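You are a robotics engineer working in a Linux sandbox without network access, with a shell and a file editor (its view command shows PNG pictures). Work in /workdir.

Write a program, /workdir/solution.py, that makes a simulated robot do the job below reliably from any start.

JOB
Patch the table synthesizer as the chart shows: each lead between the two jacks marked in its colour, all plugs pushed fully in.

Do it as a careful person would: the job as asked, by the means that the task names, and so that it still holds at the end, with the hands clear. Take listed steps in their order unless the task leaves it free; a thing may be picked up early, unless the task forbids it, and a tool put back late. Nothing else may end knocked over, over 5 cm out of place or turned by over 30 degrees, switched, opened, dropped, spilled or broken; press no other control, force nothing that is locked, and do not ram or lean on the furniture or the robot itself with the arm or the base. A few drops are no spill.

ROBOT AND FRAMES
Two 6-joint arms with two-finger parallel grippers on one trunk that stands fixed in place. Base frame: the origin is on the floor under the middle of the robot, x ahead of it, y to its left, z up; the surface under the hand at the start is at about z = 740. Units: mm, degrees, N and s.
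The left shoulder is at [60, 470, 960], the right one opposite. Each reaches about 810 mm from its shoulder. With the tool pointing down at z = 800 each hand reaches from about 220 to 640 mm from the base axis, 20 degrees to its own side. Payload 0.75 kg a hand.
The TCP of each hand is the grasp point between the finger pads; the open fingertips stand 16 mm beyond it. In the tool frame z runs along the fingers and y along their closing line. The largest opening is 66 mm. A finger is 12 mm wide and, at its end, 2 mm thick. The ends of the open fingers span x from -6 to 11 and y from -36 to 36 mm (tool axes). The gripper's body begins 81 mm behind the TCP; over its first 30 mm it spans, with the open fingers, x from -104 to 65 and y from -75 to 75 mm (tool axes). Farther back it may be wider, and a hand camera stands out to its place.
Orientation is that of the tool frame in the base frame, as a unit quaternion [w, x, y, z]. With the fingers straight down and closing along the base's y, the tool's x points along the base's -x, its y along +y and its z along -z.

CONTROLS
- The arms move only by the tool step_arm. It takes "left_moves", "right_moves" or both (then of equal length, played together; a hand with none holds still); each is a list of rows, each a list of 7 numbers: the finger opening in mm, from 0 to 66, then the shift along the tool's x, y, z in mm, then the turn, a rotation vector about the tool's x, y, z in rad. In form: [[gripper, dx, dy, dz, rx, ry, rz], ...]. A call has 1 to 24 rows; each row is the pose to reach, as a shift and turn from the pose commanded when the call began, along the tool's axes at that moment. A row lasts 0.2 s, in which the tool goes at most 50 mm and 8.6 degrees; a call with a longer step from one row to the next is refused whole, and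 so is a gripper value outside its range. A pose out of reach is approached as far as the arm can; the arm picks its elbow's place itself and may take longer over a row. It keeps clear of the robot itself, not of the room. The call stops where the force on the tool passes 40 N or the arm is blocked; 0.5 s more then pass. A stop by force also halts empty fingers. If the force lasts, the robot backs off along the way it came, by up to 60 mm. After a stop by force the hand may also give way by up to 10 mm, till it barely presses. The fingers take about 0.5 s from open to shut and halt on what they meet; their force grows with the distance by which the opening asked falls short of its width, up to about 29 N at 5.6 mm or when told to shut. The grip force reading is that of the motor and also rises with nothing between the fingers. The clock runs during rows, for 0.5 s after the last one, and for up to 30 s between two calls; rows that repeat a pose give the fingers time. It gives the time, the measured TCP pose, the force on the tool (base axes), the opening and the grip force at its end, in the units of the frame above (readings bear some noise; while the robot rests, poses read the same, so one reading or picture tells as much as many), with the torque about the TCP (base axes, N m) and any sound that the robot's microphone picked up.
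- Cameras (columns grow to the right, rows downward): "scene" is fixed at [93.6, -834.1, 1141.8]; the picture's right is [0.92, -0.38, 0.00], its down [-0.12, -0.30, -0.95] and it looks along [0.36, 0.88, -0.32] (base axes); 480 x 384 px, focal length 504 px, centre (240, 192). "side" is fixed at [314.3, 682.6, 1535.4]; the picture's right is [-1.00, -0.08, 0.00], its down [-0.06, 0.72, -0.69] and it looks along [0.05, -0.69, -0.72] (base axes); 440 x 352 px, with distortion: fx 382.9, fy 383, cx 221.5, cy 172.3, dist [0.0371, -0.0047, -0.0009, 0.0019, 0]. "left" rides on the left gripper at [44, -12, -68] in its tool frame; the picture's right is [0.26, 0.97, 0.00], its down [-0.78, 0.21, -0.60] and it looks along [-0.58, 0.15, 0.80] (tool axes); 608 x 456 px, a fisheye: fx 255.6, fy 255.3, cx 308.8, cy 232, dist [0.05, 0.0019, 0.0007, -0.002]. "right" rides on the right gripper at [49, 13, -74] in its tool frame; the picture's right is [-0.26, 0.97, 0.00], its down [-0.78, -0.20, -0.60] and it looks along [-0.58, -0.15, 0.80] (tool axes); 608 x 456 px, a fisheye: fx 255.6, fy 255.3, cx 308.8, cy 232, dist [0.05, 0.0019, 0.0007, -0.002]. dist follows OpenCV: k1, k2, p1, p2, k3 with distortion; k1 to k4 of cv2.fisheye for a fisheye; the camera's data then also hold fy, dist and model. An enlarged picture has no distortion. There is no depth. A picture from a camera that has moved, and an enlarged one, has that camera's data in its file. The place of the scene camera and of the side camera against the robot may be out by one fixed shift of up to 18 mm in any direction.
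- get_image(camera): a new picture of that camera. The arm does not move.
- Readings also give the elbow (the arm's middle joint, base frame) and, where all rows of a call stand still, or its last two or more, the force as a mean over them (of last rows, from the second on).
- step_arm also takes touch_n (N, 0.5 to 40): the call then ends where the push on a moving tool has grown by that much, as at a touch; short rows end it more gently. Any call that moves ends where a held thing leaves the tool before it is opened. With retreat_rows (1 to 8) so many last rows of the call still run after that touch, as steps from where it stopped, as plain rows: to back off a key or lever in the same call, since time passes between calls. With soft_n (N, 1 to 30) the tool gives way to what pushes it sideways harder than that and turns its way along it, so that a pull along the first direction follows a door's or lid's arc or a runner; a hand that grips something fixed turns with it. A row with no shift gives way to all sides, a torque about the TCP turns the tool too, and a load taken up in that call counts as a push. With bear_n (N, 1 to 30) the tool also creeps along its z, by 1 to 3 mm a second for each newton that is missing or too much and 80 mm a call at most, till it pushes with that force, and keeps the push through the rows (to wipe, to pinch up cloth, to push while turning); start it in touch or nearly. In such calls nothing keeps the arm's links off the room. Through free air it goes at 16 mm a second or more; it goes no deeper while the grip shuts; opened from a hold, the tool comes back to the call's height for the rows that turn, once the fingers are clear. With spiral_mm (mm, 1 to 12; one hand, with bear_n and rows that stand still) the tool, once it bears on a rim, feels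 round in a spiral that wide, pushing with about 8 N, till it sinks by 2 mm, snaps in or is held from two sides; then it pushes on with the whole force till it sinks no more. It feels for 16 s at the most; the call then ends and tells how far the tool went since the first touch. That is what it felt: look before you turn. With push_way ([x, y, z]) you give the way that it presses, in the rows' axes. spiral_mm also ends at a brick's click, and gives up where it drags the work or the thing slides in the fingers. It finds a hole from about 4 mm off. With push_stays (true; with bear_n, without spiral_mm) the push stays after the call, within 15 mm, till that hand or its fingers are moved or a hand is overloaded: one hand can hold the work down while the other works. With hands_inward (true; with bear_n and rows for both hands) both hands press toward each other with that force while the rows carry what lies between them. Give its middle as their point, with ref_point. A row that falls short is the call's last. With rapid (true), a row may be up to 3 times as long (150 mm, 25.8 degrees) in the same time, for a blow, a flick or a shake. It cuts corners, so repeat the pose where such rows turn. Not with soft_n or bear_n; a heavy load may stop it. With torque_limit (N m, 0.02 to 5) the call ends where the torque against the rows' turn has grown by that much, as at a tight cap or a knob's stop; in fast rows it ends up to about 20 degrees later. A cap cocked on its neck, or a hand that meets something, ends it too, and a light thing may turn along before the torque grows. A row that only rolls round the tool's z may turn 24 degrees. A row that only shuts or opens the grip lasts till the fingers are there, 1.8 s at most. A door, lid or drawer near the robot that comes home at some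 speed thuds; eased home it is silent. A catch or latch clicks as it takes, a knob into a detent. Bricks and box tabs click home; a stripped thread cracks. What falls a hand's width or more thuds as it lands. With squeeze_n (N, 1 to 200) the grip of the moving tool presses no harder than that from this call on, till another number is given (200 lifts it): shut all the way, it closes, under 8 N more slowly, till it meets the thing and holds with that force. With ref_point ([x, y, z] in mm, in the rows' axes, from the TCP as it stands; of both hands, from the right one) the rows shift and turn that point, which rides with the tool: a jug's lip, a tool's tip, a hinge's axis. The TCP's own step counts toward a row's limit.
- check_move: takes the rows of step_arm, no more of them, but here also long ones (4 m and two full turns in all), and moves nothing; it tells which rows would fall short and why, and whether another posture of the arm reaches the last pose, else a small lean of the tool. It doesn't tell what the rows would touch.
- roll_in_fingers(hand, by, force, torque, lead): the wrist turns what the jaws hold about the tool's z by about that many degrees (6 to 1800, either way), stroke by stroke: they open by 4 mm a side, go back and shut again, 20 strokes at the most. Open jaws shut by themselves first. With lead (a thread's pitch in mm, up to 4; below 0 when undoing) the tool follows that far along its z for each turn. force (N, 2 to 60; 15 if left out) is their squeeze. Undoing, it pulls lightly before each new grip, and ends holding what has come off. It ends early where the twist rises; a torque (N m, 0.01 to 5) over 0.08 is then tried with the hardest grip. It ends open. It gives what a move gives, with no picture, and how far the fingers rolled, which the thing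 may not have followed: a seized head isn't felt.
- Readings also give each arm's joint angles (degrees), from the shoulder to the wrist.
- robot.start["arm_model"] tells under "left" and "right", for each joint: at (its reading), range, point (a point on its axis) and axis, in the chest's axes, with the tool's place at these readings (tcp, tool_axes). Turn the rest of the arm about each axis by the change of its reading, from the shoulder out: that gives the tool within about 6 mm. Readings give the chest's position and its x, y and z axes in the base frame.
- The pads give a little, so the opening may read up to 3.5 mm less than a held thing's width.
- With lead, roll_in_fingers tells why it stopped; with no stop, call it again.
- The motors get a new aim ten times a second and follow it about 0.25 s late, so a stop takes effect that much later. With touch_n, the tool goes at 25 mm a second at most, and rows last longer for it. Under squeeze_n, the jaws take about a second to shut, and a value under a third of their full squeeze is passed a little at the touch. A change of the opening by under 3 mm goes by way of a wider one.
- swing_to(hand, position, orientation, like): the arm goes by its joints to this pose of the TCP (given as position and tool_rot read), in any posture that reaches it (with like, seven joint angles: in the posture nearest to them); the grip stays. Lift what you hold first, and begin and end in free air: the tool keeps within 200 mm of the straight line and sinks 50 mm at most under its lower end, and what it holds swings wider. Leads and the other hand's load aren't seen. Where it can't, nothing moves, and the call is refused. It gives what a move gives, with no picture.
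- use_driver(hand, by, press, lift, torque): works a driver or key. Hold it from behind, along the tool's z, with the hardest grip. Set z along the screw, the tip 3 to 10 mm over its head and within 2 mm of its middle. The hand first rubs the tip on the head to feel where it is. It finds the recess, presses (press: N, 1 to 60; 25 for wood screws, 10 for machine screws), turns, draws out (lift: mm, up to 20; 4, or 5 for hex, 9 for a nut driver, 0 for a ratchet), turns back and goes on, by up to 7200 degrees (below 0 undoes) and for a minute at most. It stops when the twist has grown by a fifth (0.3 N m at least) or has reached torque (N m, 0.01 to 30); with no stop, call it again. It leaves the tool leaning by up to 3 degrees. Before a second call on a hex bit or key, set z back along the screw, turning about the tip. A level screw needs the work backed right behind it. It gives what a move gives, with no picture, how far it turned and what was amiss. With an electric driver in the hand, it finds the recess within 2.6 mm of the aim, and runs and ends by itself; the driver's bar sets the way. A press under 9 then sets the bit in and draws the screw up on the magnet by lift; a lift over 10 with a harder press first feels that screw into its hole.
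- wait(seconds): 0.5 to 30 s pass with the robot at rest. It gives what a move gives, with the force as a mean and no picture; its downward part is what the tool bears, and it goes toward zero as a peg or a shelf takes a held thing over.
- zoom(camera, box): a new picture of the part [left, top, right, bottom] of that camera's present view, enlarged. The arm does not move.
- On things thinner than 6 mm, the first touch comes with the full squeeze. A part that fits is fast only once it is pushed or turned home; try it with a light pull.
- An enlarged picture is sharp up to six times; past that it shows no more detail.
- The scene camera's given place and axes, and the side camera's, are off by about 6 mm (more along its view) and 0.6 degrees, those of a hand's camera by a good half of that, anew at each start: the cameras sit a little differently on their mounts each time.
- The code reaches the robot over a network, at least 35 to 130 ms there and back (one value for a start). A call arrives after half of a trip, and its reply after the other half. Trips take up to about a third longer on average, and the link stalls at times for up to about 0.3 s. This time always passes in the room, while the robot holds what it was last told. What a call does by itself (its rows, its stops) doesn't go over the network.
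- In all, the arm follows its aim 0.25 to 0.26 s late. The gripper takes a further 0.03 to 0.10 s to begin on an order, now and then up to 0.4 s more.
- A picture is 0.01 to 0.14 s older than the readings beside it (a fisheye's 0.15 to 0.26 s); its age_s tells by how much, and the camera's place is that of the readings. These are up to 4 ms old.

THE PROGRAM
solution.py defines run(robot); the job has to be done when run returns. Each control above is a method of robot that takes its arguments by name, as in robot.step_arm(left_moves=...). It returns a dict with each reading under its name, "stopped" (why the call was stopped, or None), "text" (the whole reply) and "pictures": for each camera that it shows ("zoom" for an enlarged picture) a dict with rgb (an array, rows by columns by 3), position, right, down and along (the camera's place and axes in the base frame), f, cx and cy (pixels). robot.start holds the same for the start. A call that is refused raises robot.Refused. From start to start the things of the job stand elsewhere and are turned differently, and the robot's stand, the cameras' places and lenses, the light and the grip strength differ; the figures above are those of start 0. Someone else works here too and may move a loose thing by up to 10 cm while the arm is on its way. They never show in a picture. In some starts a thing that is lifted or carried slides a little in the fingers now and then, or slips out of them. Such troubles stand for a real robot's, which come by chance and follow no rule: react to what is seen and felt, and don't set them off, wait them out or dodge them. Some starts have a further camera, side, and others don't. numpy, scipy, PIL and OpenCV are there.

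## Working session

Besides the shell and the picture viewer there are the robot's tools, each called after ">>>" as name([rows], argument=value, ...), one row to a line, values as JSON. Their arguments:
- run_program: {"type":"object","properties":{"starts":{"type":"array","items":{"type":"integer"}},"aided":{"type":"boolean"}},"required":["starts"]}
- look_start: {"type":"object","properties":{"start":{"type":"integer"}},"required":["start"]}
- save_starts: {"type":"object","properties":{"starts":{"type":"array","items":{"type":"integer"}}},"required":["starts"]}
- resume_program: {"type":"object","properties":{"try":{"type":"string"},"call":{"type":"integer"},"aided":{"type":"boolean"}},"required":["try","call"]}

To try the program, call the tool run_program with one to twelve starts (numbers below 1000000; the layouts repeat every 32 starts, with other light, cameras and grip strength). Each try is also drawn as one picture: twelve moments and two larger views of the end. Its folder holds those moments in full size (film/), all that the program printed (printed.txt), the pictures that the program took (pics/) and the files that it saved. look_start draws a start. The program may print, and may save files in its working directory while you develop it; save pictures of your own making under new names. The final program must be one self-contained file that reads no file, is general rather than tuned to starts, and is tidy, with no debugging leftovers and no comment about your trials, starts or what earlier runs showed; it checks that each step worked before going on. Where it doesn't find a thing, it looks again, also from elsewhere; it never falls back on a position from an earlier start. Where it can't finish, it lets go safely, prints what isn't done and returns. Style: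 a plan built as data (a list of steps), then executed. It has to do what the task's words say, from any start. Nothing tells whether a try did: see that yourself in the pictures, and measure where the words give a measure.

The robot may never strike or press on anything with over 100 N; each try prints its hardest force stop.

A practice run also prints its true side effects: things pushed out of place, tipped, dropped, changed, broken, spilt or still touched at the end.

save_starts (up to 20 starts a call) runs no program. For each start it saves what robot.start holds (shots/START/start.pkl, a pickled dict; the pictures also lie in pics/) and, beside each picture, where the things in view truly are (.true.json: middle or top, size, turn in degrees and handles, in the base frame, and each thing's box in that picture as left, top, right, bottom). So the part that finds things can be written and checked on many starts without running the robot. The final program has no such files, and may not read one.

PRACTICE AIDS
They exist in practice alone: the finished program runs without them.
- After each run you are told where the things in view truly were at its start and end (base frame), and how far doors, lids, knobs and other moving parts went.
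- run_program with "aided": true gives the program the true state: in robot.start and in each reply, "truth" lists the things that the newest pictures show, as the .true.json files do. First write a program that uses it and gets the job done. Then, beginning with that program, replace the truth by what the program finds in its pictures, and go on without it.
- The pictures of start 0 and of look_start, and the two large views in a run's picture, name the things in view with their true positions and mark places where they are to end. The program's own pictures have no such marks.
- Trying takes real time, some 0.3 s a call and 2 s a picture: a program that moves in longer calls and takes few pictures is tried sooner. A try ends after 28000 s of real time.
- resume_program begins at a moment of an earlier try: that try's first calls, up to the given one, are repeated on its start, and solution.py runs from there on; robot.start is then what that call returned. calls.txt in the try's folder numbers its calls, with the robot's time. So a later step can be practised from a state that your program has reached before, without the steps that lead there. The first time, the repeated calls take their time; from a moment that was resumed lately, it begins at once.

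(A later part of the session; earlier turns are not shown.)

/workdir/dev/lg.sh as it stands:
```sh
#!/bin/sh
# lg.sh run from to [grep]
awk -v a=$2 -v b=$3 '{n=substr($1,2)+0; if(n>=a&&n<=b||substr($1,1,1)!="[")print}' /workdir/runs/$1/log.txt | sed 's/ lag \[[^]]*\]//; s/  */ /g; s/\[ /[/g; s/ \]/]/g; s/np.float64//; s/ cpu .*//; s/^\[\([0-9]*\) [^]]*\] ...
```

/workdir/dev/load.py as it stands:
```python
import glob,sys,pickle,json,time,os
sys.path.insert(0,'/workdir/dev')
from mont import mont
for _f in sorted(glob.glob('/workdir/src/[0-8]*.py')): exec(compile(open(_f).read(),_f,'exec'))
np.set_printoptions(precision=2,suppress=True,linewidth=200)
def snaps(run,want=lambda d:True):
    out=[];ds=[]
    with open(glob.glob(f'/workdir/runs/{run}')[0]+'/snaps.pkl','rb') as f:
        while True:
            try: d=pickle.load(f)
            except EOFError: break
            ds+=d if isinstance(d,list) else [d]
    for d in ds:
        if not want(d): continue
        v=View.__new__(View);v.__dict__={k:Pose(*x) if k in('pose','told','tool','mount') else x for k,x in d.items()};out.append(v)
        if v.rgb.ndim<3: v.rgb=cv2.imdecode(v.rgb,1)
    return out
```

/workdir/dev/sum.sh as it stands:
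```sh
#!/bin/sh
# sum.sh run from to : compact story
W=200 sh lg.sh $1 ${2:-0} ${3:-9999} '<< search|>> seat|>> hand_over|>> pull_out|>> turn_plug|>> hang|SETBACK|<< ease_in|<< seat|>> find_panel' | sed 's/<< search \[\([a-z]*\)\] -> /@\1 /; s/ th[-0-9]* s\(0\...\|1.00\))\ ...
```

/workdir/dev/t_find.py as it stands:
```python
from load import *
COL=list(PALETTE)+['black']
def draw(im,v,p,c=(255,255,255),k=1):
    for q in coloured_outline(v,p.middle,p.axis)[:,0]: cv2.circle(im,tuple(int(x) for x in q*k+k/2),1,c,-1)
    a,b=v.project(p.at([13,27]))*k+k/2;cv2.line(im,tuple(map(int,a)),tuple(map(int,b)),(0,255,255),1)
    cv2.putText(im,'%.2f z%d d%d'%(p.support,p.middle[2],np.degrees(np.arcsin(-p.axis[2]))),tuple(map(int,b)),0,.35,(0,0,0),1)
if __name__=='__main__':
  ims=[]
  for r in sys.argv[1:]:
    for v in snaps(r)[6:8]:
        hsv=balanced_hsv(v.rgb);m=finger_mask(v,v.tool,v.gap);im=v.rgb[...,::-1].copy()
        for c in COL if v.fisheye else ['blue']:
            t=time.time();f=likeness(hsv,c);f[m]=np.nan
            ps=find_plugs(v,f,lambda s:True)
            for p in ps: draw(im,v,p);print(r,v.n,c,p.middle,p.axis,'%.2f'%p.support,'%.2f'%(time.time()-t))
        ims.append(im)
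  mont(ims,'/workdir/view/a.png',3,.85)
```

```bash
cd /workdir; sed -n 262,330p src/70_job.py; cat src/60_bench.py
```

```text
        self.bench.seated.pop(jack, None)
        self.draw_up(hand)
        return self.held_plug(hand, held_at(SLANT))

    def draw_up(self, hand):
        """Pulls the held plug out of a jack, in short steps since it jams unless the pull is straight."""
        start, heard, force, height = hand.pose, set(hand.heard), 2, 0
        self.calibration.allow_shift(1)
        while height < PIN - BODY:
            if force > 62:
                raise Setback("the plug is stuck")
            wiggle = 2.5 * (force > 6) * heading(35 * force)
            hand.move(start.shifted((height + 6) * UP), pace=3, push=min(force, 22) * UP + wiggle, squeeze_n=200)
            self.check_grip(hand)
            before, height = height, hand.pose(GRIP)[2] - start(GRIP)[2]
            force += 4 * (height < before + 2)
        hand.move(start.shifted(40 * UP), pace=15)
        hand.heard = heard

    def grip(self, hand):
        hand.move(opening=0, squeeze_n=200)
        self.check_grip(hand)

    def check_grip(self, hand):
        if not hand.holds_plug():
            raise Setback(f"the fingers stand {hand.gap} mm apart, which is not a plug")

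    def carry(self, hand, pose, anchor=None):
        """Takes the held plug to this pose. It keeps the anchor ahead of the fingers, lest the lead wind round them."""
        goals = [raised(pose, CARRYING), pose]
        if anchor is not None:
            start, end = (np.array([hand.pose(GRIP), pose(GRIP)]) - JACKS[anchor]) * [1, 1, 0]
            gate = goals[0].shifted(50 * np.cross(UP, pose.R[:, 1]) - end)
            if (start @ pose.R[:, 1]) * (end @ pose.R[:, 1]) < 0 and np.isfinite(hand.strain(gate)):
                goals.insert(0, gate)
        self.travel(hand, *goals, height=CARRYING, pace=32)
        self.check_grip(hand)
        self.check_bearings(hand, pose)

    def hang_out(self, hand, place):
        """Lifts the lead by the held plug till it hangs free, takes it round the synthesizer and lowers it at this place."""
        here, corner = hand.pose(GRIP)[:2], LANES * [1, hand.side]
        beside = [point[1] * hand.side > FLANK and point[0] > FRONT for point in (here, place)]
        start, end = (np.where([aside, not aside], point, corner) for aside, point in zip(beside, (here, place)))
        way = [(here, CARRYING), (start, CARRYING + 30), (start, HANGING), *[(corner, HANGING)] * int(beside[0] != beside[1]),
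               (end, HANGING), (place, HANGING - 90), (place, CARRYING + 10)]
        for point, height in way:
            pose = self.bench.roughly(hand, (*point, height), -20 * hand.side, SLANT)
            if pose is not None:
                hand.reach(pose, pace=16)

    def turn_plug(self, hand, anchor):
        """Loosens the grip and wipes the plug's tail over the synthesizer's edge, so that its pin swings down."""
        ledge = self.bench.ledge(hand, anchor)
        if ledge is None:
            raise Setback("the synthesizer's edge is out of reach")
        edge, facing = ledge

        def at(x, z):
            return placed(tool_axes(facing, 20), edge + x * heading(facing) + z * UP)

        self.carry(hand, at(-13, 100))
        hand.reach(at(-13, 35), pace=32)
        hand.move(at(-12, 12), squeeze_n=4, rest=1)
        hand.move(at(-11, -3), at(-9, -12), at(-7, -21), at(-4.5, -22), pace=6, push=0 * UP)
        hand.move(at(-16, -20), squeeze_n=200, pace=6)
        hand.move(at(-20, 50))

    def make_ready(self, hand, held, anchor):
# ---------------------------------------------------------------- choosing poses

SLANT = 40  # the angle between the fingers and a plug that is ready to go in
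SLANTS = (25, 50)  # the range of that angle that will do
BEHIND = 4  # how far the middle of a held plug is to lie behind the hinge
AJAR = 21  # the opening with which the fingers go round a plug
OVERHEAD = 150  # above the loops of the seated leads
CARRYING = 120  # the height at which a plug is carried over the panel
LOW = 50  # just above the seated plugs
HANGING = 310  # the height at which a lead hangs clear above the panel
LANES = np.array([FRONT - 70, FLANK + 105])  # the x and the y along which a hanging lead passes the synthesizer
ARCH = 35  # how far beyond the fingers a hanging lead's free plug comes down
SPAN = 225  # how far from a cheek a plug can sit while the other one stays on the table


def held_at(slant):
    axis = np.array([np.sin(np.radians(slant)), 0, np.cos(np.radians(slant))])
    return Plug(HINGE - BEHIND * axis, axis)


def upright(held, facing, point):
    """The tool's pose that stands the held plug upright with its tip at this point."""
    axes = tool_axes(facing, slant_of(held))
    return placed(turn(np.cross(axes @ held.axis, -UP)) @ axes, point, held.at(PIN))


def seated_in(jack):
    return Plug(JACKS[jack] + BODY * UP, -UP)


def hindrance(ends, jack):
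    """How much a lead between these two jacks is in the way of a hand that reaches over it for a third."""
    xs, ys, _ = JACKS[sorted(ends, reverse=True)].T
    distance = JACKS[jack, 0] - np.interp(JACKS[jack, 1], ys, xs, np.inf, np.inf)
    return (1 + (JACKS[jack, 1] in ys)) * np.exp(-distance / 40) if distance > -8 else 0


def grips_on(hand, plug):
    """Costs and poses for gripping a plug with its pin on the camera's side and the fingertips clear of the ground."""
    tips = np.array([(x, y, 16) for x in (-1.5, 8.2) for y in (-8, 8)])
    ground = min(ground_under(plug.middle), plug.middle[2] - RADIUS)
    for tilt in range(0, 66, 8):
        for way in np.linspace(0, 360, 1 + tilt // 2, endpoint=False):
            fingers = heading(way) * np.sin(np.radians(tilt)) - UP * np.cos(np.radians(tilt))
            slant, across = angle_between(fingers, plug.axis), unit(np.cross(fingers, plug.axis))
            if not SLANT - 6 < slant < (115 if tilt < 50 else SLANTS[1]):
                continue
            axes = np.column_stack([np.cross(across, fingers), across, fingers])
            roll = abs(hand.angles_for(Pose(axes, plug.middle))[5] - hand.angles[5])
            cost = (tilt / 22) ** 2 + roll / 2 + 2.5 * (slant > SLANT + 6)
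            for skewed, aside in ((0, 0), (0, -2.5), (0, 2.5), (-0.17, 0), (0.17, 0)):
                pose = placed(axes @ about_z(skewed), plug.middle + aside * across, held_at(slant).middle)
                back = max(ground + 0.5 - pose(tips)[:, 2].min(), 0) / -fingers[2]
                if back < 3.5:
                    yield cost + back ** 2 + abs(aside) / 6 + 10 * abs(skewed), pose.shifted(-back * fingers)


def cheapest(options):
    """Of (cost, choice) pairs, the one of least cost; (inf, None) where none will do."""
    return min([(np.inf, None), *options], key=lambda option: option[0])


class Bench:
    """What stands where, and which poses of a hand keep clear of it."""

    def __init__(self):
        self.chart = CHART_STAND
        self.seated = {}  # jack: colour
        self.loose = {}  # colour: plugs, as last seen
        self.veer = 0  # degrees by which to change the usual approach to a jack

    def crowding(self, hand, poses, gap, but=None):
        """How badly the hand would be hemmed in at each of these poses."""
        balls = hand_balls(gap, hand.mount)
        points = np.array([pose(balls[:, :3]) for pose in poses])
        margins = balls[:, 3] + np.clip((8 - balls[:, 2]) / 5, -2, 8)
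        clearance = np.min([points[..., 2] - TABLE, outside(self.chart.inverse()(points), CHART_BOX),
                            *(outside(points, box) for box in CASE)], 0)
        cost = np.max(np.maximum(margins - clearance, 0), 1) ** 2
        rods = [(knob, UP, 14, 20, 2) for knob in KNOBS]
        rods += [(plug.at(-9), plug.axis, 18, RADIUS, 0.15) for plugs in self.loose.values() for plug in plugs
                 if plug.support > SURE and (but is None or norm(plug.middle - but.middle) > 9)]
        rods += [(JACKS[jack], UP, *shape) for jack in self.seated if but is None or norm(seated_in(jack).middle - but.middle) > 9
                 for shape in ((23, RADIUS + 1, 0.5), (36, 3, 0.1), (65, 6, 0.005))]
        for foot, way, length, radius, weight in rods:
            if norm(foot - points[:, 0]).min() < 150:
                offsets = points - foot
                distance = norm(offsets - np.clip(offsets @ way, 0, length)[..., None] * way) - radius
                cost += weight * np.max(np.maximum(np.maximum(margins, 3) - distance, 0), 1) ** 2
        return cost

    def best_of(self, hand, options, gap, but=None):
        """Of (cost, pose, choice) triples, the cost and choice of the best one within reach."""
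        options = [(cost + hand.strain(pose), pose, choice) for cost, pose, choice in options]
        options = [option for option in options if np.isfinite(option[0])]
        crowding = self.crowding(hand, [option[1] for option in options], gap, but) if options else []
        return cheapest((cost + more, choice) for (cost, _, choice), more in zip(options, crowding))

    @staticmethod
    def roughly(hand, point, facing, lean, on_tool=GRIP):
        """An easy pose that brings a point of the tool to this point, turned about as asked; None if there is none."""
        options = [((turned ** 2 + 2 * leaned ** 2 + 2 * sway ** 2) / 300,
                    placed(tool_axes(facing + turned, lean + leaned, sway), np.array(point, float), on_tool))
                   for turned in (-50, -20, 0, 20, 50) for leaned in (-24, -12, 0, 12, 24, 40) for sway in (-24, -12, 0, 12, 24)]
        return cheapest((cost + hand.strain(pose), pose) for cost, pose in options)[1]

    def grasp(self, hand, plug):
        """The cost and the pose of the best grip on a plug; (inf, None) where none will do.

        The pin belongs on the camera's side. Gripped the other way round, the plug can only be moved.
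        """
        options = [(cost + extra, pose, pose) for extra, axis in ((0, plug.axis), (20, -plug.axis))
                   for cost, pose in grips_on(hand, Plug(plug.middle, axis))]
        cost, pose = self.best_of(hand, options, AJAR, plug)
        return (cost, pose) if cost < 45 else (np.inf, None)

    def facing(self, hand, held, jack, anchor=None):
        """The cost and the facing with which the hand best seats the held plug in this jack."""
        def cost(facing):
            behind = 0 if anchor is None else max(angle_between(heading(facing), JACKS[anchor] - JACKS[jack]) - 100, 0)
            return ((facing + (15 + self.veer) * hand.side) / 50) ** 2 + (behind / 50) ** 2

        bottom = JACKS[jack] - (PIN - BODY) * UP
        return self.best_of(hand, [(cost(facing), upright(held, facing, bottom), facing)
                                   for facing in range(-120, 121, 6)], AJAR - 3, seated_in(jack))

    def ledge(self, hand, anchor):
        """The best place on the synthesizer's edge for turning the held plug, and the facing there."""
        places = [([FRONT, y, 0], 0) for y in range(-126, 127, 14)]
        places += [([x, FLANK * hand.side, CASE[1, 1, 2]], -90 * hand.side) for x in range(-48, 113, 16)]
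        options = []
        for edge, facing in places:
            cost = norm(hand.pose.p - edge) / 30
            cost += sum(3 * (norm(JACKS[jack] - edge - 25 * heading(facing)) < 20) for jack in self.seated)
            if anchor is not None:
                cost += max(norm(JACKS[anchor] - edge) - 180, 0) / 8
            pose = placed(tool_axes(facing, 20), edge - 14 * heading(facing) - 25 * UP)
            options.append((cost, pose, (np.array(edge), facing)))
        return self.best_of(hand, options, 12)[1]

    def resting_place(self, hand, anchor, facing):
        """A pose in which the hand can lay the held plug on the table."""
        places = [(0, [x, (FLANK + 60) * hand.side, TABLE + 25]) for x in (0, 50)]
        places += [(15, [FRONT - 35, y, TABLE + 25]) for y in range(-150, 151, 50)]
        options = []
        for cost, place in places:
            if anchor is not None:
                cost += ((norm(JACKS[anchor] - place) - 160) / 22) ** 2
            pose = placed(tool_axes(facing, 10), place)
            options.append((cost, pose, pose))
        return self.best_of(hand, options, AJAR)[1]
```

```bash
cd /workdir; cat runs/036_start437/printed.txt | head -40; cd dev; sh sum.sh 036_start437 | head -120
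```

```text
443 patch green - the plug would not snap home
983 inspect - the fingers stand 6.3 mm apart, which is not a plug
1032 patch green - the fingers stand 12.9 mm apart, which is not a plug
1063 patch green - the fingers stand 12.9 mm apart, which is not a plug
1120 patch green - the plug lies askew in the fingers
1146 Not patched: green
0 FINDPANEL 19 FINDPANEL
44 @red [r, [11 -235 -48] [0.04 1. -0.06] 0.90 turn hang 67 seat8r th41 T OK
83 @red [r, [27 -197 -17] [-0.26 -0.63 -0.73] 0.82 turn 98 RELAY T 109 pull5l 119 seat0l th42 T OK
137 @yellow [l, [-36 231 -48] [0.25 -0.97 -0.05] 0.88 turn hang 160 seat1l th39 T OK
177 @yellow [l, [13 264 -44] [0.8 0.46 -0.39] 0.83 turn 194 seat12l th49 T OK
213 @pink [l, [238 240 -49] [-0.56 -0.83 0.03] 0.88 turn hang 236 seat5l th40 T OK
253 @pink [l, [-18 139 6.1] [-0.19 0.98 -0.01] 0.91 turn 267 seat3l th41 T OK
286 @green [r, [-81 -304 -48] [0.02 1. 0.04] 0.87 turn hang 308 seat9r th42 T T T T T 443 SETBACK patch green - the plug would not snap home
475 @green [r, [9.1 -237 -47] [-0.99 0.1 -0.13] 0.96 turn hang 497 seat9r th42 T T OK
545 @green [r, [10 -189 -33] [0.28 -0.56 -0.78] 0.87 turn 563 seat6r th40 T T OK
606 @blue [l, [-91 258 -48] [-0.91 -0.4 -0.05] 0.87 turn hang 628 seat11l th39 T OK
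645 @blue [l, [34 234 -42] [0.61 0.65 -0.45] 0.96 turn 660 seat16l th40 T OK
679 @purple [r, [177 -216 -47] [-0.07 0.98 -0.17] 0.90 turn hang 702 seat17r th39 F T OK
729 @purple [r, [-9.9 -207 -34] [-0.22 -0.61 -0.76] 0.94 737 seat7r th42 T T OK
786 @black [l, [103 247 -49] [0.33 -0.94 0.02] 0.82 turn 801 RELAY hang T 820 pull15r hang 838 seat20r th41 T OK
855 @black [r, [28 -213 -37] [-0.53 -0.53 -0.66] 1.00 864 seat19r th37 T OK
882 @orange [r, [66 -227 -48] [0.28 0.95 -0.12] 0.93 turn hang turn 912 seat21r th42 T OK
930 @orange [r, [5.5 -251 -47] [-0.55 -0.82 0.13] 0.89 turn 944 seat15r th40 T OK 977 pull9l 983 SETBACK inspect - the fingers stand 6.3 mm apart, which is not a plug
1025 @green [l, [16 22 12] [-0.01 0.08 -1.] 0.73 1032 SETBACK patch green - the fingers stand 12 mm apart, which is not a plug
1056 @green [l, [16 21 12] [-0.01 0.07 -1.] 0.72 1063 SETBACK patch green - the fingers stand 12 mm apart, which is not a plug
1095 @green None 1095 pull6l hang 1115 seat6l th24 1120 SETBACK patch green - the plug lies askew in the fingers 
```

```bash
cd /workdir/dev; cat jackview.py; cat show.py; W=200 sh lg.sh 036_start437 286 445 | head -150
```

```text
# jackview.py run jack lo hi : crops of a jack's foot over time with the outline of a plug that is home
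from load import *
run=sys.argv[1];jk=int(sys.argv[2]);lo,hi=int(sys.argv[3]),int(sys.argv[4]);minres=float(sys.argv[5]) if len(sys.argv)>5 else 2
ims=[]
for v in snaps(run,lambda d:lo<=d['n']<=hi):
        K=JACKS[jk]+[0,0,10];u=v.project(K);H,W=v.rgb.shape[:2]
        res=v.focal[0]/norm(v.pose.p-K)
        if res<minres or not(20<u[0]<W-20 and 20<u[1]<H-20) or (K-v.pose.p)@v.pose.R[:,2]<0: continue
        if finger_mask(v,v.tool,v.gap)[int(u[1]),int(u[0])]: continue
        s=4.5/res;M=np.float32([[s,0,100-s*u[0]],[0,s,100-s*u[1]]]);im=cv2.warpAffine(v.rgb,M,(200,200),flags=cv2.INTER_CUBIC)[...,::-1].copy()
        p=seated_in(jk)
        for q in coloured_outline(v,p.middle,p.axis)[:,0]: cv2.circle(im,tuple(int(round(x)) for x in (q-u)*s+100),0,(255,255,0),-1)
        cv2.putText(im,'%d'%(v.n),(2,14),0,.55,(0,255,255),2);ims.append(im)
ims=ims[::len(ims)//40+1]
ims+=[0*ims[0]]*(-len(ims)%8)
cv2.imwrite('/workdir/view/a.png',np.vstack([np.hstack(ims[i:i+8]) for i in range(0,len(ims),8)]));print(len(ims))
# show.py run n1 n2 ... : pictures with overlays
from load import *
from t_find import draw
def render(v):
    im=np.ascontiguousarray(v.rgb[...,::-1])
    for J in JACKS:
        q=v.project(J+np.array([6.3*heading(a) for a in range(0,360,45)]+[[0,0,0]]))
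        if not v.fisheye:
            for u in q: cv2.circle(im,tuple(int(round(x)) for x in u),1,(0,255,0),-1)
        else: cv2.circle(im,tuple(int(round(x)) for x in q[-1]),1,(0,255,0),-1)
    if v.by=='held_plug':
        p=find_held_plug(v,v.mount,held_at(42),14);w=copy.copy(v);w.pose=v.mount
        for q in fine_outline(w,p.middle,p.axis)[:,0]: cv2.circle(im,tuple(int(round(x)) for x in q),1,(255,255,0),-1)
        t=v.tool(p.at(PIN));cv2.drawMarker(im,tuple(int(x) for x in v.project(t*[1,1,0])),(255,0,255),0,8)
        cv2.putText(im,'tip %s th%.0f s%.2f'%(t.round(1),slant_of(p),p.support),(5,40),0,.6,(0,255,255),2)
    if v.by in('plugs_near','close_up') and v.tag:
        f=colour_fields(v,finger_mask(v,v.tool,v.gap),[v.tag])[v.tag]
        for p in find_plugs(v,f,lambda s:True,v.tag=="black"): draw(im,v,p)
    return im
if __name__=='__main__':
    ims=[];labs=[];run=None
    for a in sys.argv[1:]:
        if 'start' in a: run=a;continue
        lo,hi=(list(map(int,a.split('-')))*2)[:2] if '-' in a else (int(a),)*2
        for v in snaps(run,lambda d:lo<=d['n']<=hi): ims.append(render(v));labs.append('%s %d %s %s'%(run[4:],v.n,v.by,v.tag))
    c=2 if len(ims)<=4 else 3 if len(ims)<=9 else 4
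    mont(ims,'/workdir/view/a.png',c,{2:1,3:.75,4:.6}[c],labs)
286 << close_up [r, [-80.96 -306.63 -49.5], green] -> [[Plug([-81. -304.4 -48.9] [0.02 1. 0.04] th21 s0.87), Plug([-43.1 -304.3 -49.1] [0.01 1. 0.03] th18 s0.65)], ,]
286 << grasp [l, Plug([-81. -304.4 -48.9] [0.02 1. 0.04] th21 s0.87)] -> [inf, None]
286 << grasp [r, Plug([-81. -304.4 -48.9] [0.02 1. 0.04] th21 s0.87)] -> [2.6, Pose([-81. -309. -38.] z[0. 0. -1.])]
286 << grasp [l, Plug([-43.1 -304.3 -49.1] [0.01 1. 0.03] th18 s0.65)] -> [inf, None]
286 << grasp [r, Plug([-43.1 -304.3 -49.1] [0.01 1. 0.03] th18 s0.65)] -> [2.5, Pose([-43. -309. -38.] z[0. 0. -1.])]
286 << search [green] -> [r, Plug([-81. -304.4 -48.9] [0.02 1. 0.04] th21 s0.87)]
286 >> pick [r, Plug([-81. -304.4 -48.9] [0.02 1. 0.04] th21 s0.87), green]
286 << grasp [r, Plug([-81. -304.4 -48.9] [0.02 1. 0.04] th21 s0.87)] -> [2.6, Pose([-81. -309. -38.] z[0. 0. -1.])]
287 r move [-81.3 -305.8 -17.8] err [-0.3 -0.1 -1.1] [0.1 0.1 0.] F [0.1, 0.3, 2.4] gap 31.8 0.1 strain 0.0 {'rest': 1, 'opening': 32}
288 << close_up [r, [-80.97 -304.42 -48.93], green] -> [[Plug([-81.2 -305.6 -49.6] [-0. 1. -0.01] th-162 s0.96), Plug([-42.5 -306.2 -52.3] [0.06 0.91 -0.41] th172 s0.45)], ,]
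288 << sight [r, Plug([-81. -304.4 -48.9] [0.02 1. 0.04] th21 s0.87), green] -> Plug([-81.2 -305.6 -49.6] [-0. 1. -0.01] th-162 s0.96)
288 << grasp [r, Plug([-81.2 -305.6 -49.6] [-0. 1. -0.01] th-162 s0.96)] -> [2.5, Pose([-81. -310. -39.] z[0. 0. -1.])]
289 r move [-81.5 -306.6 -31.9] err [-0.4 0.3 -0.3] [0.2 -0.1 -0.2] F [0.8, 1.5, 1.7] gap 21.1 0.1 strain 0.0 {'opening': 21, 'pace': 12}
290 r move [-81.6 -307.2 -50.] err [-0.4 -0.2 -0.3] [-0.2 0.3 0.4] F [-4.1, -2.3, 3.5] gap 20.7 0.0 strain 0.0 {'pace': 8, 'push': array([0., 0., 0.])}
291 r move [-81.1 -306.9 -49.8] err [0. 0. 0.] [0. 0. 0.] F [-1.5, -2.2, 2.4] gap 10.7 21.4 strain 0.0 {'opening': 0, 'squeeze_n': 200}
292 r move [-81.6 -307.1 -17.3] err [-0.4 -0.2 -2.5] [-0.3 0.2 0.1] F [-0.7, -0.9, -4.1] gap 10.7 22.4 strain 0.0 {'pace': 20}
292 << pick [r, Plug([-81. -304.4 -48.9] [0.02 1. 0.04] th21 s0.87), green] -> Plug([4.3 0. 11.] [1. 0. 0.01] th89 s0.00)
292 >> turn_plug [r, None]
292 << ledge [r, None] -> [[-48. -180. 3.], 90]
294 r move [-48.1 -193. 101.4] err [-0.1 0. -1.6] [-0.2 0.1 -0.1] F [0.7, -0.7, 0.7] gap 10.7 22.5 strain 0.0 {'rest': 1, 'pace': 32}
295 r bearings True [0.3 -0.4 0.1] [0.06 0.02 0.11] (0.5, 1.5) panel [413.3 22.3 797.] -0.95
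296 r move [-48.2 -193.8 39.3] err [-0.2 -0.8 1.3] [-0. 0.1 -0.1] F [0.9, 0.5, 1.9] gap 10.7 21.5 strain 0.0 {'pace': 32}
297 r move [-46.8 -192.9 14.6] err [1.2 -0.9 -0.4] [-0.3 -0. 0.2] F [1.0, 0.7, 2.1] gap 11.5 5.3 strain 0.0 {'squeeze_n': 4, 'rest': 1}
298 r move [-47.5 -187.8 -20.] err [0.6 -3.2 -1.] [-0.2 0.3 -0.2] F [-2.8, -8.6, 4.5] gap 11.5 5.3 strain 0.0 {'pace': 6, 'push': array([0., 0., 0.])}
299 r move [-48.9 -195.6 -20.] err [-0.8 0.4 -3.] [-0.1 0.3 -0.] F [3.4, 2.1, -2.8] gap 10.7 22.0 strain 0.0 {'squeeze_n': 200, 'pace': 6}
300 r move [-48.9 -199.6 49.4] err [-0.8 0.4 -3.6] [-0.1 0.5 -0.3] F [-0.3, 0.0, -3.3] gap 10.7 21.8 strain 0.0 
300 << turn_plug [r, None] -> None
301 << held_plug [r, Plug([5.7 0. 7.9] [0.64 0. 0.77] th40 s0.00)] -> Plug([6. 0.1 8.7] [0.63 0. 0.78] th39 s0.68)
301 >> hang_out [r, [-25. -240.]]
302 r move [-48.7 -201. 118.] err [0.3 -1.3 -1.9] [-0.4 0.4 0.1] F [3.3, 3.9, -1.3] gap 10.7 21.8 strain 0.0 {'pace': 16}
303 r move [-49.7 -284.8 147.8] err [-0.8 0.2 -2.1] [-0.1 0.4 -0.] F [2.0, 4.1, -0.9] gap 10.7 22.4 strain 0.0 {'pace': 16}
304 r move [-50.3 -285.6 306.3] err [-1.4 -0.6 -3.6] [-0. 0.3 -0.1] F [0.6, 0.0, -3.0] gap 10.7 21.9 strain 0.0 {'pace': 16}
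305 r move [-26. -285.7 307.7] err [-1. -0.6 -2.3] [-0.1 0.4 -0.3] F [-3.7, -2.2, -1.7] gap 10.7 22.1 strain 0.0 {'pace': 16}
306 r move [-23.3 -241.2 221.6] err [1.6 -1.2 1.6] [0. -0.3 -0.] F [-0.3, 0.1, 2.3] gap 10.7 21.8 strain 0.0 {'pace': 16}
307 r move [-23.4 -239.3 132.1] err [1.6 0.7 2.1] [-0.2 -0.1 -0.1] F [-0.5, 1.2, 1.3] gap 10.7 21.8 strain 0.0 {'pace': 16}
307 << hang_out [r, [-25. -240.]] -> None
308 << held_plug [r, Plug([6. 0.1 8.7] [0.63 0. 0.78] th39 s0.68)] -> Plug([6. -0. 9.4] [0.67 -0.01 0.74] th42 s0.61)
308 >> seat [r, Plug([6. -0. 9.4] [0.67 -0.01 0.74] th42 s0.61), 9, green]
309 r move [3. 25.1 61.5] err [1.3 0.2 1.7] [0. -0.5 0.] F [0.1, 0.8, 1.1] gap 10.7 22.1 strain 0.0 {'rest': 1, 'pace': 32}
310 r bearings True [-0.2 0.6 0.7] [0.06 0.01 -0.09] (0.5, 1.5) panel [413.3 22. 797.1] -0.92
311 r move [18.6 28.7 35.5] err [-0.7 0. -0.3] [-0.1 -0.3 -0.1] F [-3.3, -6.4, 1.2] gap 10.7 21.5 strain 0.0 {'pace': 15, 'rest': 1}
312 r bearings True [0.3 -0. 0.2] [0.11 0.08 0.08] (0.5, 1.5) panel [413.1 22. 797.1] -0.96
313 << held_plug [r, Plug([6. -0. 9.4] [0.67 -0.01 0.74] th42 s0.61)] -> Plug([6.1 0.1 9.] [0.67 -0. 0.74] th42 s0.66)
314 r move [19.7 30.4 31.1] err [0.2 1.7 0.6] [0.1 0.1 0.2] F [-4.0, -6.4, 1.2] gap 10.7 21.4 strain 0.0 {'pace': 3}
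315 r move [19.9 28.3 25.3] err [0.3 -0.3 -1.3] [-0.2 0.1 0.] F [-0.9, 3.6, 3.0] gap 10.7 22.0 strain 0.0 {'pace': 3, 'push': array([-0., -0., -2.])}
316 r move [19.8 28.4 24.9] err [0.2 -0.2 0.7] [-0.3 -0. 0.1] F [0.6, 2.8, 2.0] gap 10.7 21.4 strain 0.0 {'pace': 3, 'push': array([-0.42, 0.64, -2.74])}
316 << ease_in [r, Plug([6.1 0.1 9.] [0.67 -0. 0.74] th42 s0.66), 12, [16. 28. 0.]] -> True
317 r move [19.6 28.1 17.4] err [-0.1 -0.5 3.8] [-0.4 -0.6 0.5] F [-0.4, -0.2, 15.0] gap 10.7 22.4 strain 0.0 {'pace': 3, 'push': array([0, 0, -10])}
318 r move [19.9 28.5 16.7] err [0.2 -0.2 3.1] [-0.3 -0.5 0.5] F [-4.2, -4.8, 19.1] gap 10.7 22.5 strain 0.0 {'pace': 3, 'push': array([0, 0, -16])}
319 r move [19.2 29. 16.6] err [-0.7 0.6 -0.1] [-0.1 -0.1 0.1] F [0.4, 3.6, 3.9] gap 10.7 22.1 strain 0.0 {'push': array([-0., -0., -2.])}
320 r move [19.1 29.1 16.7] err [0. 0. 0.] [0. 0. 0.] F [-0.4, -3.2, -0.1] gap 20.7 0.0 strain 0.0 {'opening': 21}
321 r move [19.8 29.4 18.2] err [-0. 0.6 1.5] [-0. -0.3 0.3] F [-2.7, -5.9, 0.5] gap 20.7 0.1 strain 0.0 {'pace': 3}
322 r move [20.1 29.5 19.2] err [0. 0. 0.] [0. 0. 0.] F [-3.0, -5.4, -0.6] gap 10.7 21.9 strain 0.0 {'opening': 0, 'squeeze_n': 200}
323 r move [21.5 29.2 18.8] err [1.6 0.4 6.2] [-0.1 -0.8 0.2] F [-0.5, 0.8, 16.9] gap 10.7 22.0 strain 0.0 {'pace': 3, 'push': array([0, 0, -10])}
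324 r move [20.7 28.8 15.9] err [0.8 -0.1 3.3] [-0.2 -0.7 0.5] F [0.6, 2.0, 17.9] gap 10.7 21.9 strain 0.0 {'pace': 3, 'push': array([0, 0, -16])}
325 r move [19.7 29. 15.6] err [-0.9 0.2 -6.2] [-0.3 0.5 0.3] F [3.8, 4.0, -7.9] gap 10.7 22.1 strain 0.0 {'pace': 3, 'push': array([0., 0., 2.]), 'squeeze_n': 200}
326 r move [19.6 28.8 16.1] err [-1. 0.1 -5.4] [-0.1 0.6 0.] F [5.0, 8.1, -11.4] gap 10.7 21.8 strain 0.0 {'pace': 3, 'push': array([0., 0., 6.]), 'squeeze_n': 200}
327 r move [24.7 31.4 38.4] err [3.9 2.4 16.2] [1. -0.8 -0.1] F [-0.5, -0.1, -2.8] gap 10.7 21.9 strain 0.0 {'pace': 3, 'push': array([2.46, -0.43, 10.]), 'squeeze_n': 200}
328 r move [21.3 28.1 53.2] err [0.6 -0.6 -2.7] [-0.3 0.2 -0.1] F [-0.2, -1.1, -2.0] gap 10.7 22.6 strain 0.0 {'pace': 15}
328 << draw_up [r] -> None
329 r move [20.3 27.2 117.5] err [-1.1 -1. -2.5] [-0.1 -0.1 0.2] F [-0.3, 0.3, -2.8] gap 10.7 22.3 strain 0.0 {'pace': 25}
330 << held_plug [r, Plug([5.6 0. 8.] [0.67 0. 0.74] th42 s0.00)] -> Plug([6.2 0.1 7.5] [0.69 -0.01 0.72] th44 s0.61)
331 r move [3.5 23.9 60.9] err [0.5 -1.3 2.2] [-0.1 0.1 -0.2] F [0.1, 0.5, 0.9] gap 10.7 22.5 strain 0.0 {'rest': 1, 'pace': 32}
332 r bearings True [-0.2 -0. 0.4] [0.05 -0.03 0.06] (0.5, 1.5) panel [413.2 22. 797.1] -1.01
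333 r move [27.5 16.9 33.9] err [0.1 1.1 2.2] [0.2 -0.3 -0.] F [-0.1, 0.9, 2.2] gap 10.7 22.0 strain 0.0 {'pace': 12}
334 r move [7.9 36.8 26.5] err [4.6 -3. -0.2] [-0.1 -0. -0.3] F [-1.5, -8.5, 2.7] gap 10.7 22.6 strain 0.0 {'pace': 4, 'push': array([-0. , -0. , -1.5])}
335 r move [4.3 39.4 56.5] err [1. -0.4 -2.2] [-0.4 0. -0.1] F [0.0, -0.2, -3.7] gap 10.7 21.9 strain 0.0 {'pace': 12}
336 r move [20.1 28.7 34.2] err [-0.5 -0.2 -0.5] [-0.1 0.1 -0.1] F [-3.0, -5.6, 1.8] gap 10.7 21.9 strain 0.0 {'pace': 15, 'rest': 1}
337 r bearings True [0. 0.2 0.] [-0.05 0.05 -0.07] (0.5, 1.5) panel [413.2 21.9 797.1] -0.97
338 << held_plug [r, Plug([6.2 0.1 7.5] [0.69 -0.01 0.72] th44 s0.61)] -> Plug([6.2 0.1 6.8] [0.7 -0.01 0.71] th44 s0.65)
339 r move [21.6 29.4 30.2] err [0.4 0.4 0.9] [0.2 0.1 0.2] F [-0.3, 2.0, 2.8] gap 10.7 22.1 strain 0.0 {'pace': 3}
340 r move [21.1 28.7 23.8] err [-0.1 -0.2 -1.5] [-0.1 -0. -0.2] F [-1.3, -2.4, 2.8] gap 10.7 21.9 strain 0.0 {'pace': 3, 'push': array([-0., -0., -2.])}
340 << ease_in [r, Plug([6.2 0.1 6.8] [0.7 -0.01 0.71] th44 s0.65), 12, [16. 28. 0.]] -> True
341 r move [22.1 29. 15.5] err [0.9 0.1 3.2] [-0.3 -0.6 0.2] F [-1.0, -0.6, 15.6] gap 10.7 21.9 strain 0.0 {'pace': 3, 'push': array([0, 0, -10])}
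342 r move [22.2 28.5 13.3] err [1. -0.4 1.] [-0.3 -0.5 0.2] F [2.3, 1.9, 17.0] gap 10.7 21.8 strain 0.0 {'pace': 3, 'push': array([0, 0, -16])}
343 r move [21.8 29. 12.9] err [-0.4 0.5 -0.4] [-0. -0. 0.1] F [-1.1, 0.6, 2.7] gap 10.7 22.0 strain 0.0 {'push': array([-0., -0., -2.])}
344 r move [21.8 28.9 13.] err [0. 0. 0.] [0. 0. 0.] F [0.5, 2.4, 0.2] gap 20.7 0.1 strain 0.0 {'opening': 21}
345 r move [20.1 28.5 11.9] err [0.4 -0.3 -2.8] [-0.2 0.1 0.1] F [3.3, 5.1, -1.8] gap 20.7 0.1 strain 0.0 {'pace': 3}
346 r move [19.7 28.7 12.4] err [0. 0. 0.] [0. 0. 0.] F [3.3, 4.7, 0.2] gap 10.7 21.6 strain 0.0 {'opening': 0, 'squeeze_n': 200}
347 r move [19.9 28.5 12.9] err [0.1 -0.3 0.2] [-0. -0.2 0.] F [-0.5, 1.1, 8.6] gap 10.7 22.7 strain 0.0 {'pace': 3, 'push': array([0, 0, -10])}
348 r move [20.1 28.3 12.9] err [0.3 -0.5 0.2] [-0.2 -0.3 0.2] F [0.1, 1.0, 13.8] gap 10.7 22.4 strain 0.0 {'pace': 3, 'push': array([0, 0, -16])}
349 r move [19.3 28.7 12.7] err [-0.7 0.3 -6.2] [-0.1 0.3 0.1] F [3.8, 4.4, -7.7] gap 10.7 22.1 strain 0.0 {'pace': 3, 'push': array([0., 0., 2.]), 'squeeze_n': 200}
350 r move [19.2 28.7 13.7] err [-0.8 0.4 -5.] [-0.1 0.3 -0.] F [3.0, 4.8, -7.6] gap 10.7 22.0 strain 0.0 {'pace': 3, 'push': array([0., 0., 6.]), 'squeeze_n': 200}
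351 r move [24.1 29.6 33.3] err [3.9 1.2 13.5] [0.6 -0.8 -0.1] F [0.1, -0.9, -3.0] gap 10.7 22.1 strain 0.0 {'pace': 3, 'push': array([2.46, -0.43, 10.]), 'squeeze_n': 200}
352 r move [20. 28.7 50.4] err [-0.1 0.4 -2.5] [0.1 -0.1 -0.1] F [1.4, 0.3, -2.8] gap 10.7 22.2 strain 0.0 {'pace': 15}
352 << draw_up [r] -> None
353 r move [19.2 27.5 116.9] err [-0.7 -1.2 -3.1] [-0.4 0.1 0.2] F [-0.2, -1.0, -3.6] gap 10.7 21.8 strain 0.0 {'pace': 25}
354 << held_plug [r, Plug([5.5 0. 8.1] [0.69 0. 0.72] th44 s0.00)] -> Plug([3. 0.1 5.9] [0.71 -0. 0.71] th45 s0.64)
355 r move [1. 26.3 56.4] err [-0.9 1.3 1.] [-0.2 0.2 -0.] F [1.1, 2.1, 1.1] gap 10.7 22.0 strain 0.0 {'rest': 1, 'pace': 32}
356 r bearings True [-0.1 0. 0.2] [0.04 0.09 0.04] (0.5, 1.5) panel [413.2 21.8 797.1] -0.99
357 r move [33.4 34.9 29.4] err [0.8 -0.5 1.] [0. 0. -0.2] F [0.0, 1.4, 0.8] gap 10.7 22.0 strain 0.0 {'pace': 12}
358 r move [10.2 11.9 23.6] err [1.7 0.5 0.1] [0.1 -0.1 -0.2] F [4.9, 7.3, -0.8] gap 10.7 22.2 strain 0.0 {'pace': 4, 'push': array([-0. , -0. , -1.5])}
359 r move [8.6 10.9 53.2] err [0.1 -0.4 -2.2] [-0.4 0.1 -0.] F [-0.5, -0.2, -3.3] gap 10.7 22.0 strain 0.0 {'pace': 12}
360 r move [18.8 28.9 30.6] err [-0.7 0.3 -0.8] [-0.2 0.1 0.1] F [-3.9, -5.4, 1.0] gap 10.7 22.3 strain 0.0 {'pace': 15, 'rest': 1}
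361 r bearings True [0.2 -0.2 -0.] [-0.01 -0.03 0.02] (0.5, 1.5) panel [413.2 21.9 797.1] -1.0
362 << held_plug [r, Plug([3. 0.1 5.9] [0.71 -0. 0.71] th45 s0.64)] -> Plug([3. 0.1 5.8] [0.71 -0. 0.7] th45 s0.64)
363 r move [19.8 29.3 26.6] err [0.1 0.6 0.2] [0.4 -0.1 0.] F [1.1, 1.0, 1.3] gap 10.7 22.0 strain 0.0 {'pace': 3}
364 r move [20. 28.6 21.1] err [0.4 -0.1 -1.3] [-0. 0.1 0.1] F [-2.0, -6.2, 2.5] gap 10.7 22.1 strain 0.0 {'pace': 3, 'push': array([-0., -0., -2.])}
365 r move [19.7 28.5 19.5] err [0. -0.2 -0.6] [-0.1 -0.1 -0.2] F [-1.4, 0.1, 4.4] gap 10.7 21.6 strain 0.0 {'pace': 3, 'push': array([-0.44, 0.22, -2.74])}
365 << ease_in [r, Plug([3. 0.1 5.8] [0.71 -0. 0.7] th45 s0.64), 12, [16. 28. 0.]] -> True
366 r move [20.2 28.3 13.] err [0.5 -0.3 3.5] [-0.3 -0.7 0.3] F [-3.2, -0.3, 16.0] gap 10.7 21.4 strain 0.0 {'pace': 3, 'push': array([0, 0, -10])}
367 r move [20.7 29. 12.4] err [1. 0.3 3.] [-0.5 -0.6 0.5] F [-6.0, -9.8, 18.5] gap 10.7 22.1 strain 0.0 {'pace': 3, 'push': array([3, 3, -15])}
368 r move [20.7 28.4 11.8] err [1. -0.2 2.3] [-0.5 -0.7 0.6] F [-0.2, -0.4, 22.0] gap 10.7 21.7 strain 0.0 {'pace': 3, 'push': array([-3, -3, -15])}
369 r move [20.7 28.3 11.8] err [1. -0.3 2.3] [-0.4 -0.7 0.5] F [0.5, 0.9, 23.9] gap 10.7 22.1 strain 0.0 {'pace': 3, 'push': array([0, 0, -21])}
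370 r move [20.2 29. 11.7] err [-0.5 0.7 -0.1] [-0.1 -0. 0.2] F [-3.5, -5.0, 3.6] gap 10.7 22.0 strain 0.0 {'push': array([-0., -0., -2.])}
371 r move [20.2 29.1 11.9] err [0. 0. 0.] [0. 0. 0.] F [-1.3, -2.4, -0.3] gap 20.7 0.2 strain 0.0 {'opening': 21}
372 r move [20. 28.7 13.8] err [0.3 -0. -2.4] [-0.2 -0. 0.] F [0.0, -1.6, -2.5] gap 20.7 0.0 strain 0.0 {'pace': 3}
373 r move [20.1 28.6 14.6] err [0. 0. 0.] [0. 0. 0.] F [0.3, 2.9, -0.8] gap 10.7 22.3 strain 0.0 {'opening': 0, 'squeeze_n': 200}
374 r move [20.5 28.3 14.9] err [0.7 -0.5 2.1] [-0.2 -0.6 0.1] F [0.4, 1.1, 15.5] gap 10.7 21.9 strain 0.0 {'pace': 3, 'push': array([0, 0, -10])}
375 r move [20.6 28.8 14.3] err [0.8 0. 1.4] [-0.3 -0.6 0.5] F [-3.5, -6.3, 17.4] gap 10.7 21.8 strain 0.0 {'pace': 3, 'push': array([3, 3, -15])}
376 r move [20.4 28.5 13.3] err [0.6 -0.3 0.5] [-0.3 -0.4 0.3] F [0.1, 0.3, 16.1] gap 10.7 22.1 strain 0.0 {'pace': 3, 'push': array([-3, -3, -15])}
377 r move [20.3 27.9 12.1] err [0.6 -0.9 -0.7] [-0.3 -0.4 0.2] F [0.1, -0.3, 17.5] gap 10.7 22.8 strain 0.0 {'pace': 3, 'push': array([0, 0, -21])}
378 r move [19.3 28.6 12.3] err [-0.9 0.7 -5.7] [0. 0.4 0.2] F [4.5, 7.3, -6.1] gap 10.7 22.2 strain 0.0 {'pace': 3, 'push': array([0., 0., 2.]), 'squeeze_n': 200}
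379 r move [19.2 28.6 12.7] err [-1. 0.7 -5.6] [-0.1 0.3 0.2] F [4.9, 5.6, -9.8] gap 10.7 22.0 strain 0.0 {'pace': 3, 'push': array([0., 0., 6.]), 'squeeze_n': 200}
380 r move [19.6 28.8 14.1] err [-0.6 0.9 -4.6] [-0.2 0.2 0.1] F [-0.4, 4.7, -8.0] gap 10.7 22.3 strain 0.0 {'pace': 3, 'push': array([2.46, -0.43, 10.]), 'squeeze_n': 200}
381 r move [23.3 34. 42.6] err [2.8 5.8 22.3] [1.8 -1.2 0.2] F [-0.2, 0.4, -3.2] gap 10.7 22.4 strain 0.0 {'pace': 3, 'push': array([-1.61, 1.92, 14.]), 'squeeze_n': 200}
382 r move [19.7 27.4 47.6] err [-0.6 -0.4 -4.5] [-0.5 0.2 0.] F [1.9, 4.1, -3.8] gap 10.7 21.5 strain 0.0 {'pace': 15}
382 << draw_up [r] -> None
383 r move [19. 27.4 116.8] err [-0.7 0. -3.2] [-0.2 0.1 0.3] F [-0.5, -0.1, -3.2] gap 10.7 22.0 strain 0.0 {'pace': 25}
384 << held_plug [r, Plug([5.5 0. 8.2] [0.71 0. 0.71] th45 s0.00)] -> Plug([3.3 0. 4.9] [0.7 0. 0.71] th45 s0.66)
385 r move [3.3 24.2 54.4] err [0.5 -1. -0.5] [0. -0.1 -0.3] F [-0.5, -0.9, 0.9] gap 10.7 22.0 strain 0.0 {'rest': 1, 'pace': 32}
386 r bearings True [0. 0.2 0.7] [0.05 0.05 0.] (0.5, 1.5) panel [413.1 21.8 797.1] -1.0
387 r move [12.9 40.6 25.9] err [-0.7 -1.3 -1.9] [-0.6 0.3 0.] F [-1.8, -2.2, 1.3] gap 10.7 22.2 strain 0.0 {'pace': 12}
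388 r move [32.8 23. 23.] err [-4.9 5. 0.1] [0.5 0. 0.3] F [1.8, 8.5, -1.7] gap 10.7 22.0 strain 0.0 {'pace': 4, 'push': array([-0. , -0. , -1.5])}
389 r move [34. 22.1 54.3] err [-3.7 4. -0.6] [0.4 0.2 0.5] F [-1.1, 2.0, -2.6] gap 10.7 21.6 strain 0.0 {'pace': 12}
390 r move [21.6 28.1 30.] err [1.1 -0.7 -0.9] [-0.1 0.1 -0.2] F [-1.6, -6.5, 1.8] gap 10.7 22.2 strain 0.0 {'pace': 15, 'rest': 1}
391 r bearings True [0. -0.1 0.1] [0.06 0.07 -0.16] (0.5, 1.5) panel [413.1 21.9 797.1] -0.93
392 << held_plug [r, Plug([3.3 0. 4.9] [0.7 0. 0.71] th45 s0.66)] -> Plug([3.2 -0. 5.4] [0.71 0. 0.71] th45 s0.64)
393 r move [21.5 28. 27.] err [1.5 -0.9 0.8] [0.1 0.1 -0.4] F [0.4, 0.4, 1.7] gap 10.7 22.5 strain 0.0 {'pace': 3}
394 r move [20.5 28.3 20.9] err [0.4 -0.5 -1.2] [0.2 -0. -0.] F [0.2, -0.9, 3.2] gap 10.7 21.8 strain 0.0 {'pace': 3, 'push': array([-0., -0., -2.])}
395 r move [20.6 28.5 20.2] err [0.5 -0.4 0.3] [-0.1 -0.2 0.1] F [-0.6, -4.2, 3.3] gap 10.7 22.1 strain 0.0 {'pace': 3, 'push': array([-0.62, 0.65, -2.74])}
395 << ease_in [r, Plug([3.2 -0. 5.4] [0.71 0. 0.71] th45 s0.64), 12, [16. 28. 0.]] -> True
396 r move [21.5 29.1 14.7] err [1.3 0.2 5.5] [-0.2 -0.6 0.5] F [-4.8, -5.9, 15.6] gap 10.7 22.2 strain 0.0 {'pace': 3, 'push': array([0, 0, -10])}
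397 r move [21.7 29. 14.4] err [1.5 0.2 5.1] [-0.3 -0.8 0.4] F [-3.1, -4.7, 19.8] gap 10.7 21.8 strain 0.0 {'pace': 3, 'push': array([0, 0, -16])}
398 r move [21.3 29.5 14.2] err [-0.4 0.5 -0.2] [-0.1 -0. 0.2] F [-4.0, -3.7, 4.7] gap 10.7 21.9 strain 0.0 {'push': array([-0., -0., -2.])}
399 r move [20.6 30.7 15.4] err [0. 0. 0.] [0. 0. 0.] F [-1.8, -2.7, 1.7] gap 20.7 0.0 strain 0.0 {'opening': 21}
400 r move [19.7 29.6 19.3] err [0. 0.8 0.4] [0.1 -0.1 0.2] F [3.1, 6.6, -1.8] gap 20.7 0.0 strain 0.0 {'pace': 3}
401 r move [19.7 29.2 19.1] err [0. 0. 0.] [0. 0. 0.] F [2.3, 5.2, 0.4] gap 10.7 21.8 strain 0.0 {'opening': 0, 'squeeze_n': 200}
402 r move [20.5 28.7 17.5] err [0.7 -0.2 4.7] [-0.1 -0.6 0.5] F [-0.7, 0.6, 14.2] gap 10.7 21.5 strain 0.0 {'pace': 3, 'push': array([0, 0, -10])}
403 r move [19.9 28.5 16.2] err [0.2 -0.3 3.4] [-0.1 -0.5 0.6] F [-1.7, -3.8, 17.8] gap 10.7 22.0 strain 0.0 {'pace': 3, 'push': array([0, 0, -16])}
404 r move [18.6 28.6 15.9] err [-1.3 0.1 -6.3] [-0.2 0.2 0.2] F [3.0, 3.2, -9.3] gap 10.7 21.9 strain 0.0 {'pace': 3, 'push': array([0., 0., 2.]), 'squeeze_n': 200}
405 r move [18.6 28.5 16.] err [-1.2 0. -5.8] [-0. 0.5 -0.1] F [3.1, 6.2, -11.3] gap 10.7 22.3 strain 0.0 {'pace': 3, 'push': array([0., 0., 6.]), 'squeeze_n': 200}
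406 r move [18.6 28.6 16.7] err [-1.2 0.1 -5.2] [0.1 0.5 -0.1] F [1.8, 9.4, -12.6] gap 10.7 22.1 strain 0.0 {'pace': 3, 'push': array([2.46, -0.43, 10.]), 'squeeze_n': 200}
407 r move [19.1 29.5 19.6] err [-0.8 1. -3.1] [-0.3 0.1 0.] F [-0.9, -1.7, -9.8] gap 10.7 22.1 strain 0.0 {'pace': 3, 'push': array([-1.61, 1.92, 14.]), 'squeeze_n': 200}
408 r move [19.5 30. 20.8] err [-0.4 1.5 -4.8] [-0.5 0. 0.4] F [1.3, 4.5, -8.6] gap 10.7 21.7 strain 0.0 {'pace': 3, 'push': array([-1.61, 1.92, 14.]), 'squeeze_n': 200}
409 r move [20.7 29.8 23.1] err [0.7 1.4 -3.7] [-0.3 -0.4 0.1] F [3.2, 11.6, -7.2] gap 10.7 22.6 strain 0.0 {'pace': 3, 'push': array([-0. , -2.5, 18.]), 'squeeze_n': 200}
410 r move [26.1 33.6 55.4] err [5.9 4.8 26.] [2.1 -1.5 -0.1] F [-0.5, -0.5, -1.1] gap 10.7 22.3 strain 0.0 {'pace': 3, 'push': array([-0. , -2.5, 18.]), 'squeeze_n': 200}
411 r move [20.9 27.7 55.3] err [0.9 -0.8 -0.9] [0.1 -0. -0.1] F [4.0, 7.2, -2.6] gap 10.7 21.4 strain 0.0 {'pace': 15}
411 << draw_up [r] -> None
412 r move [20.7 27.1 118.4] err [-0.2 -0.5 -1.7] [-0.3 -0.2 0.2] F [0.5, 0.0, -3.2] gap 10.7 21.6 strain 0.0 {'pace': 25}
```

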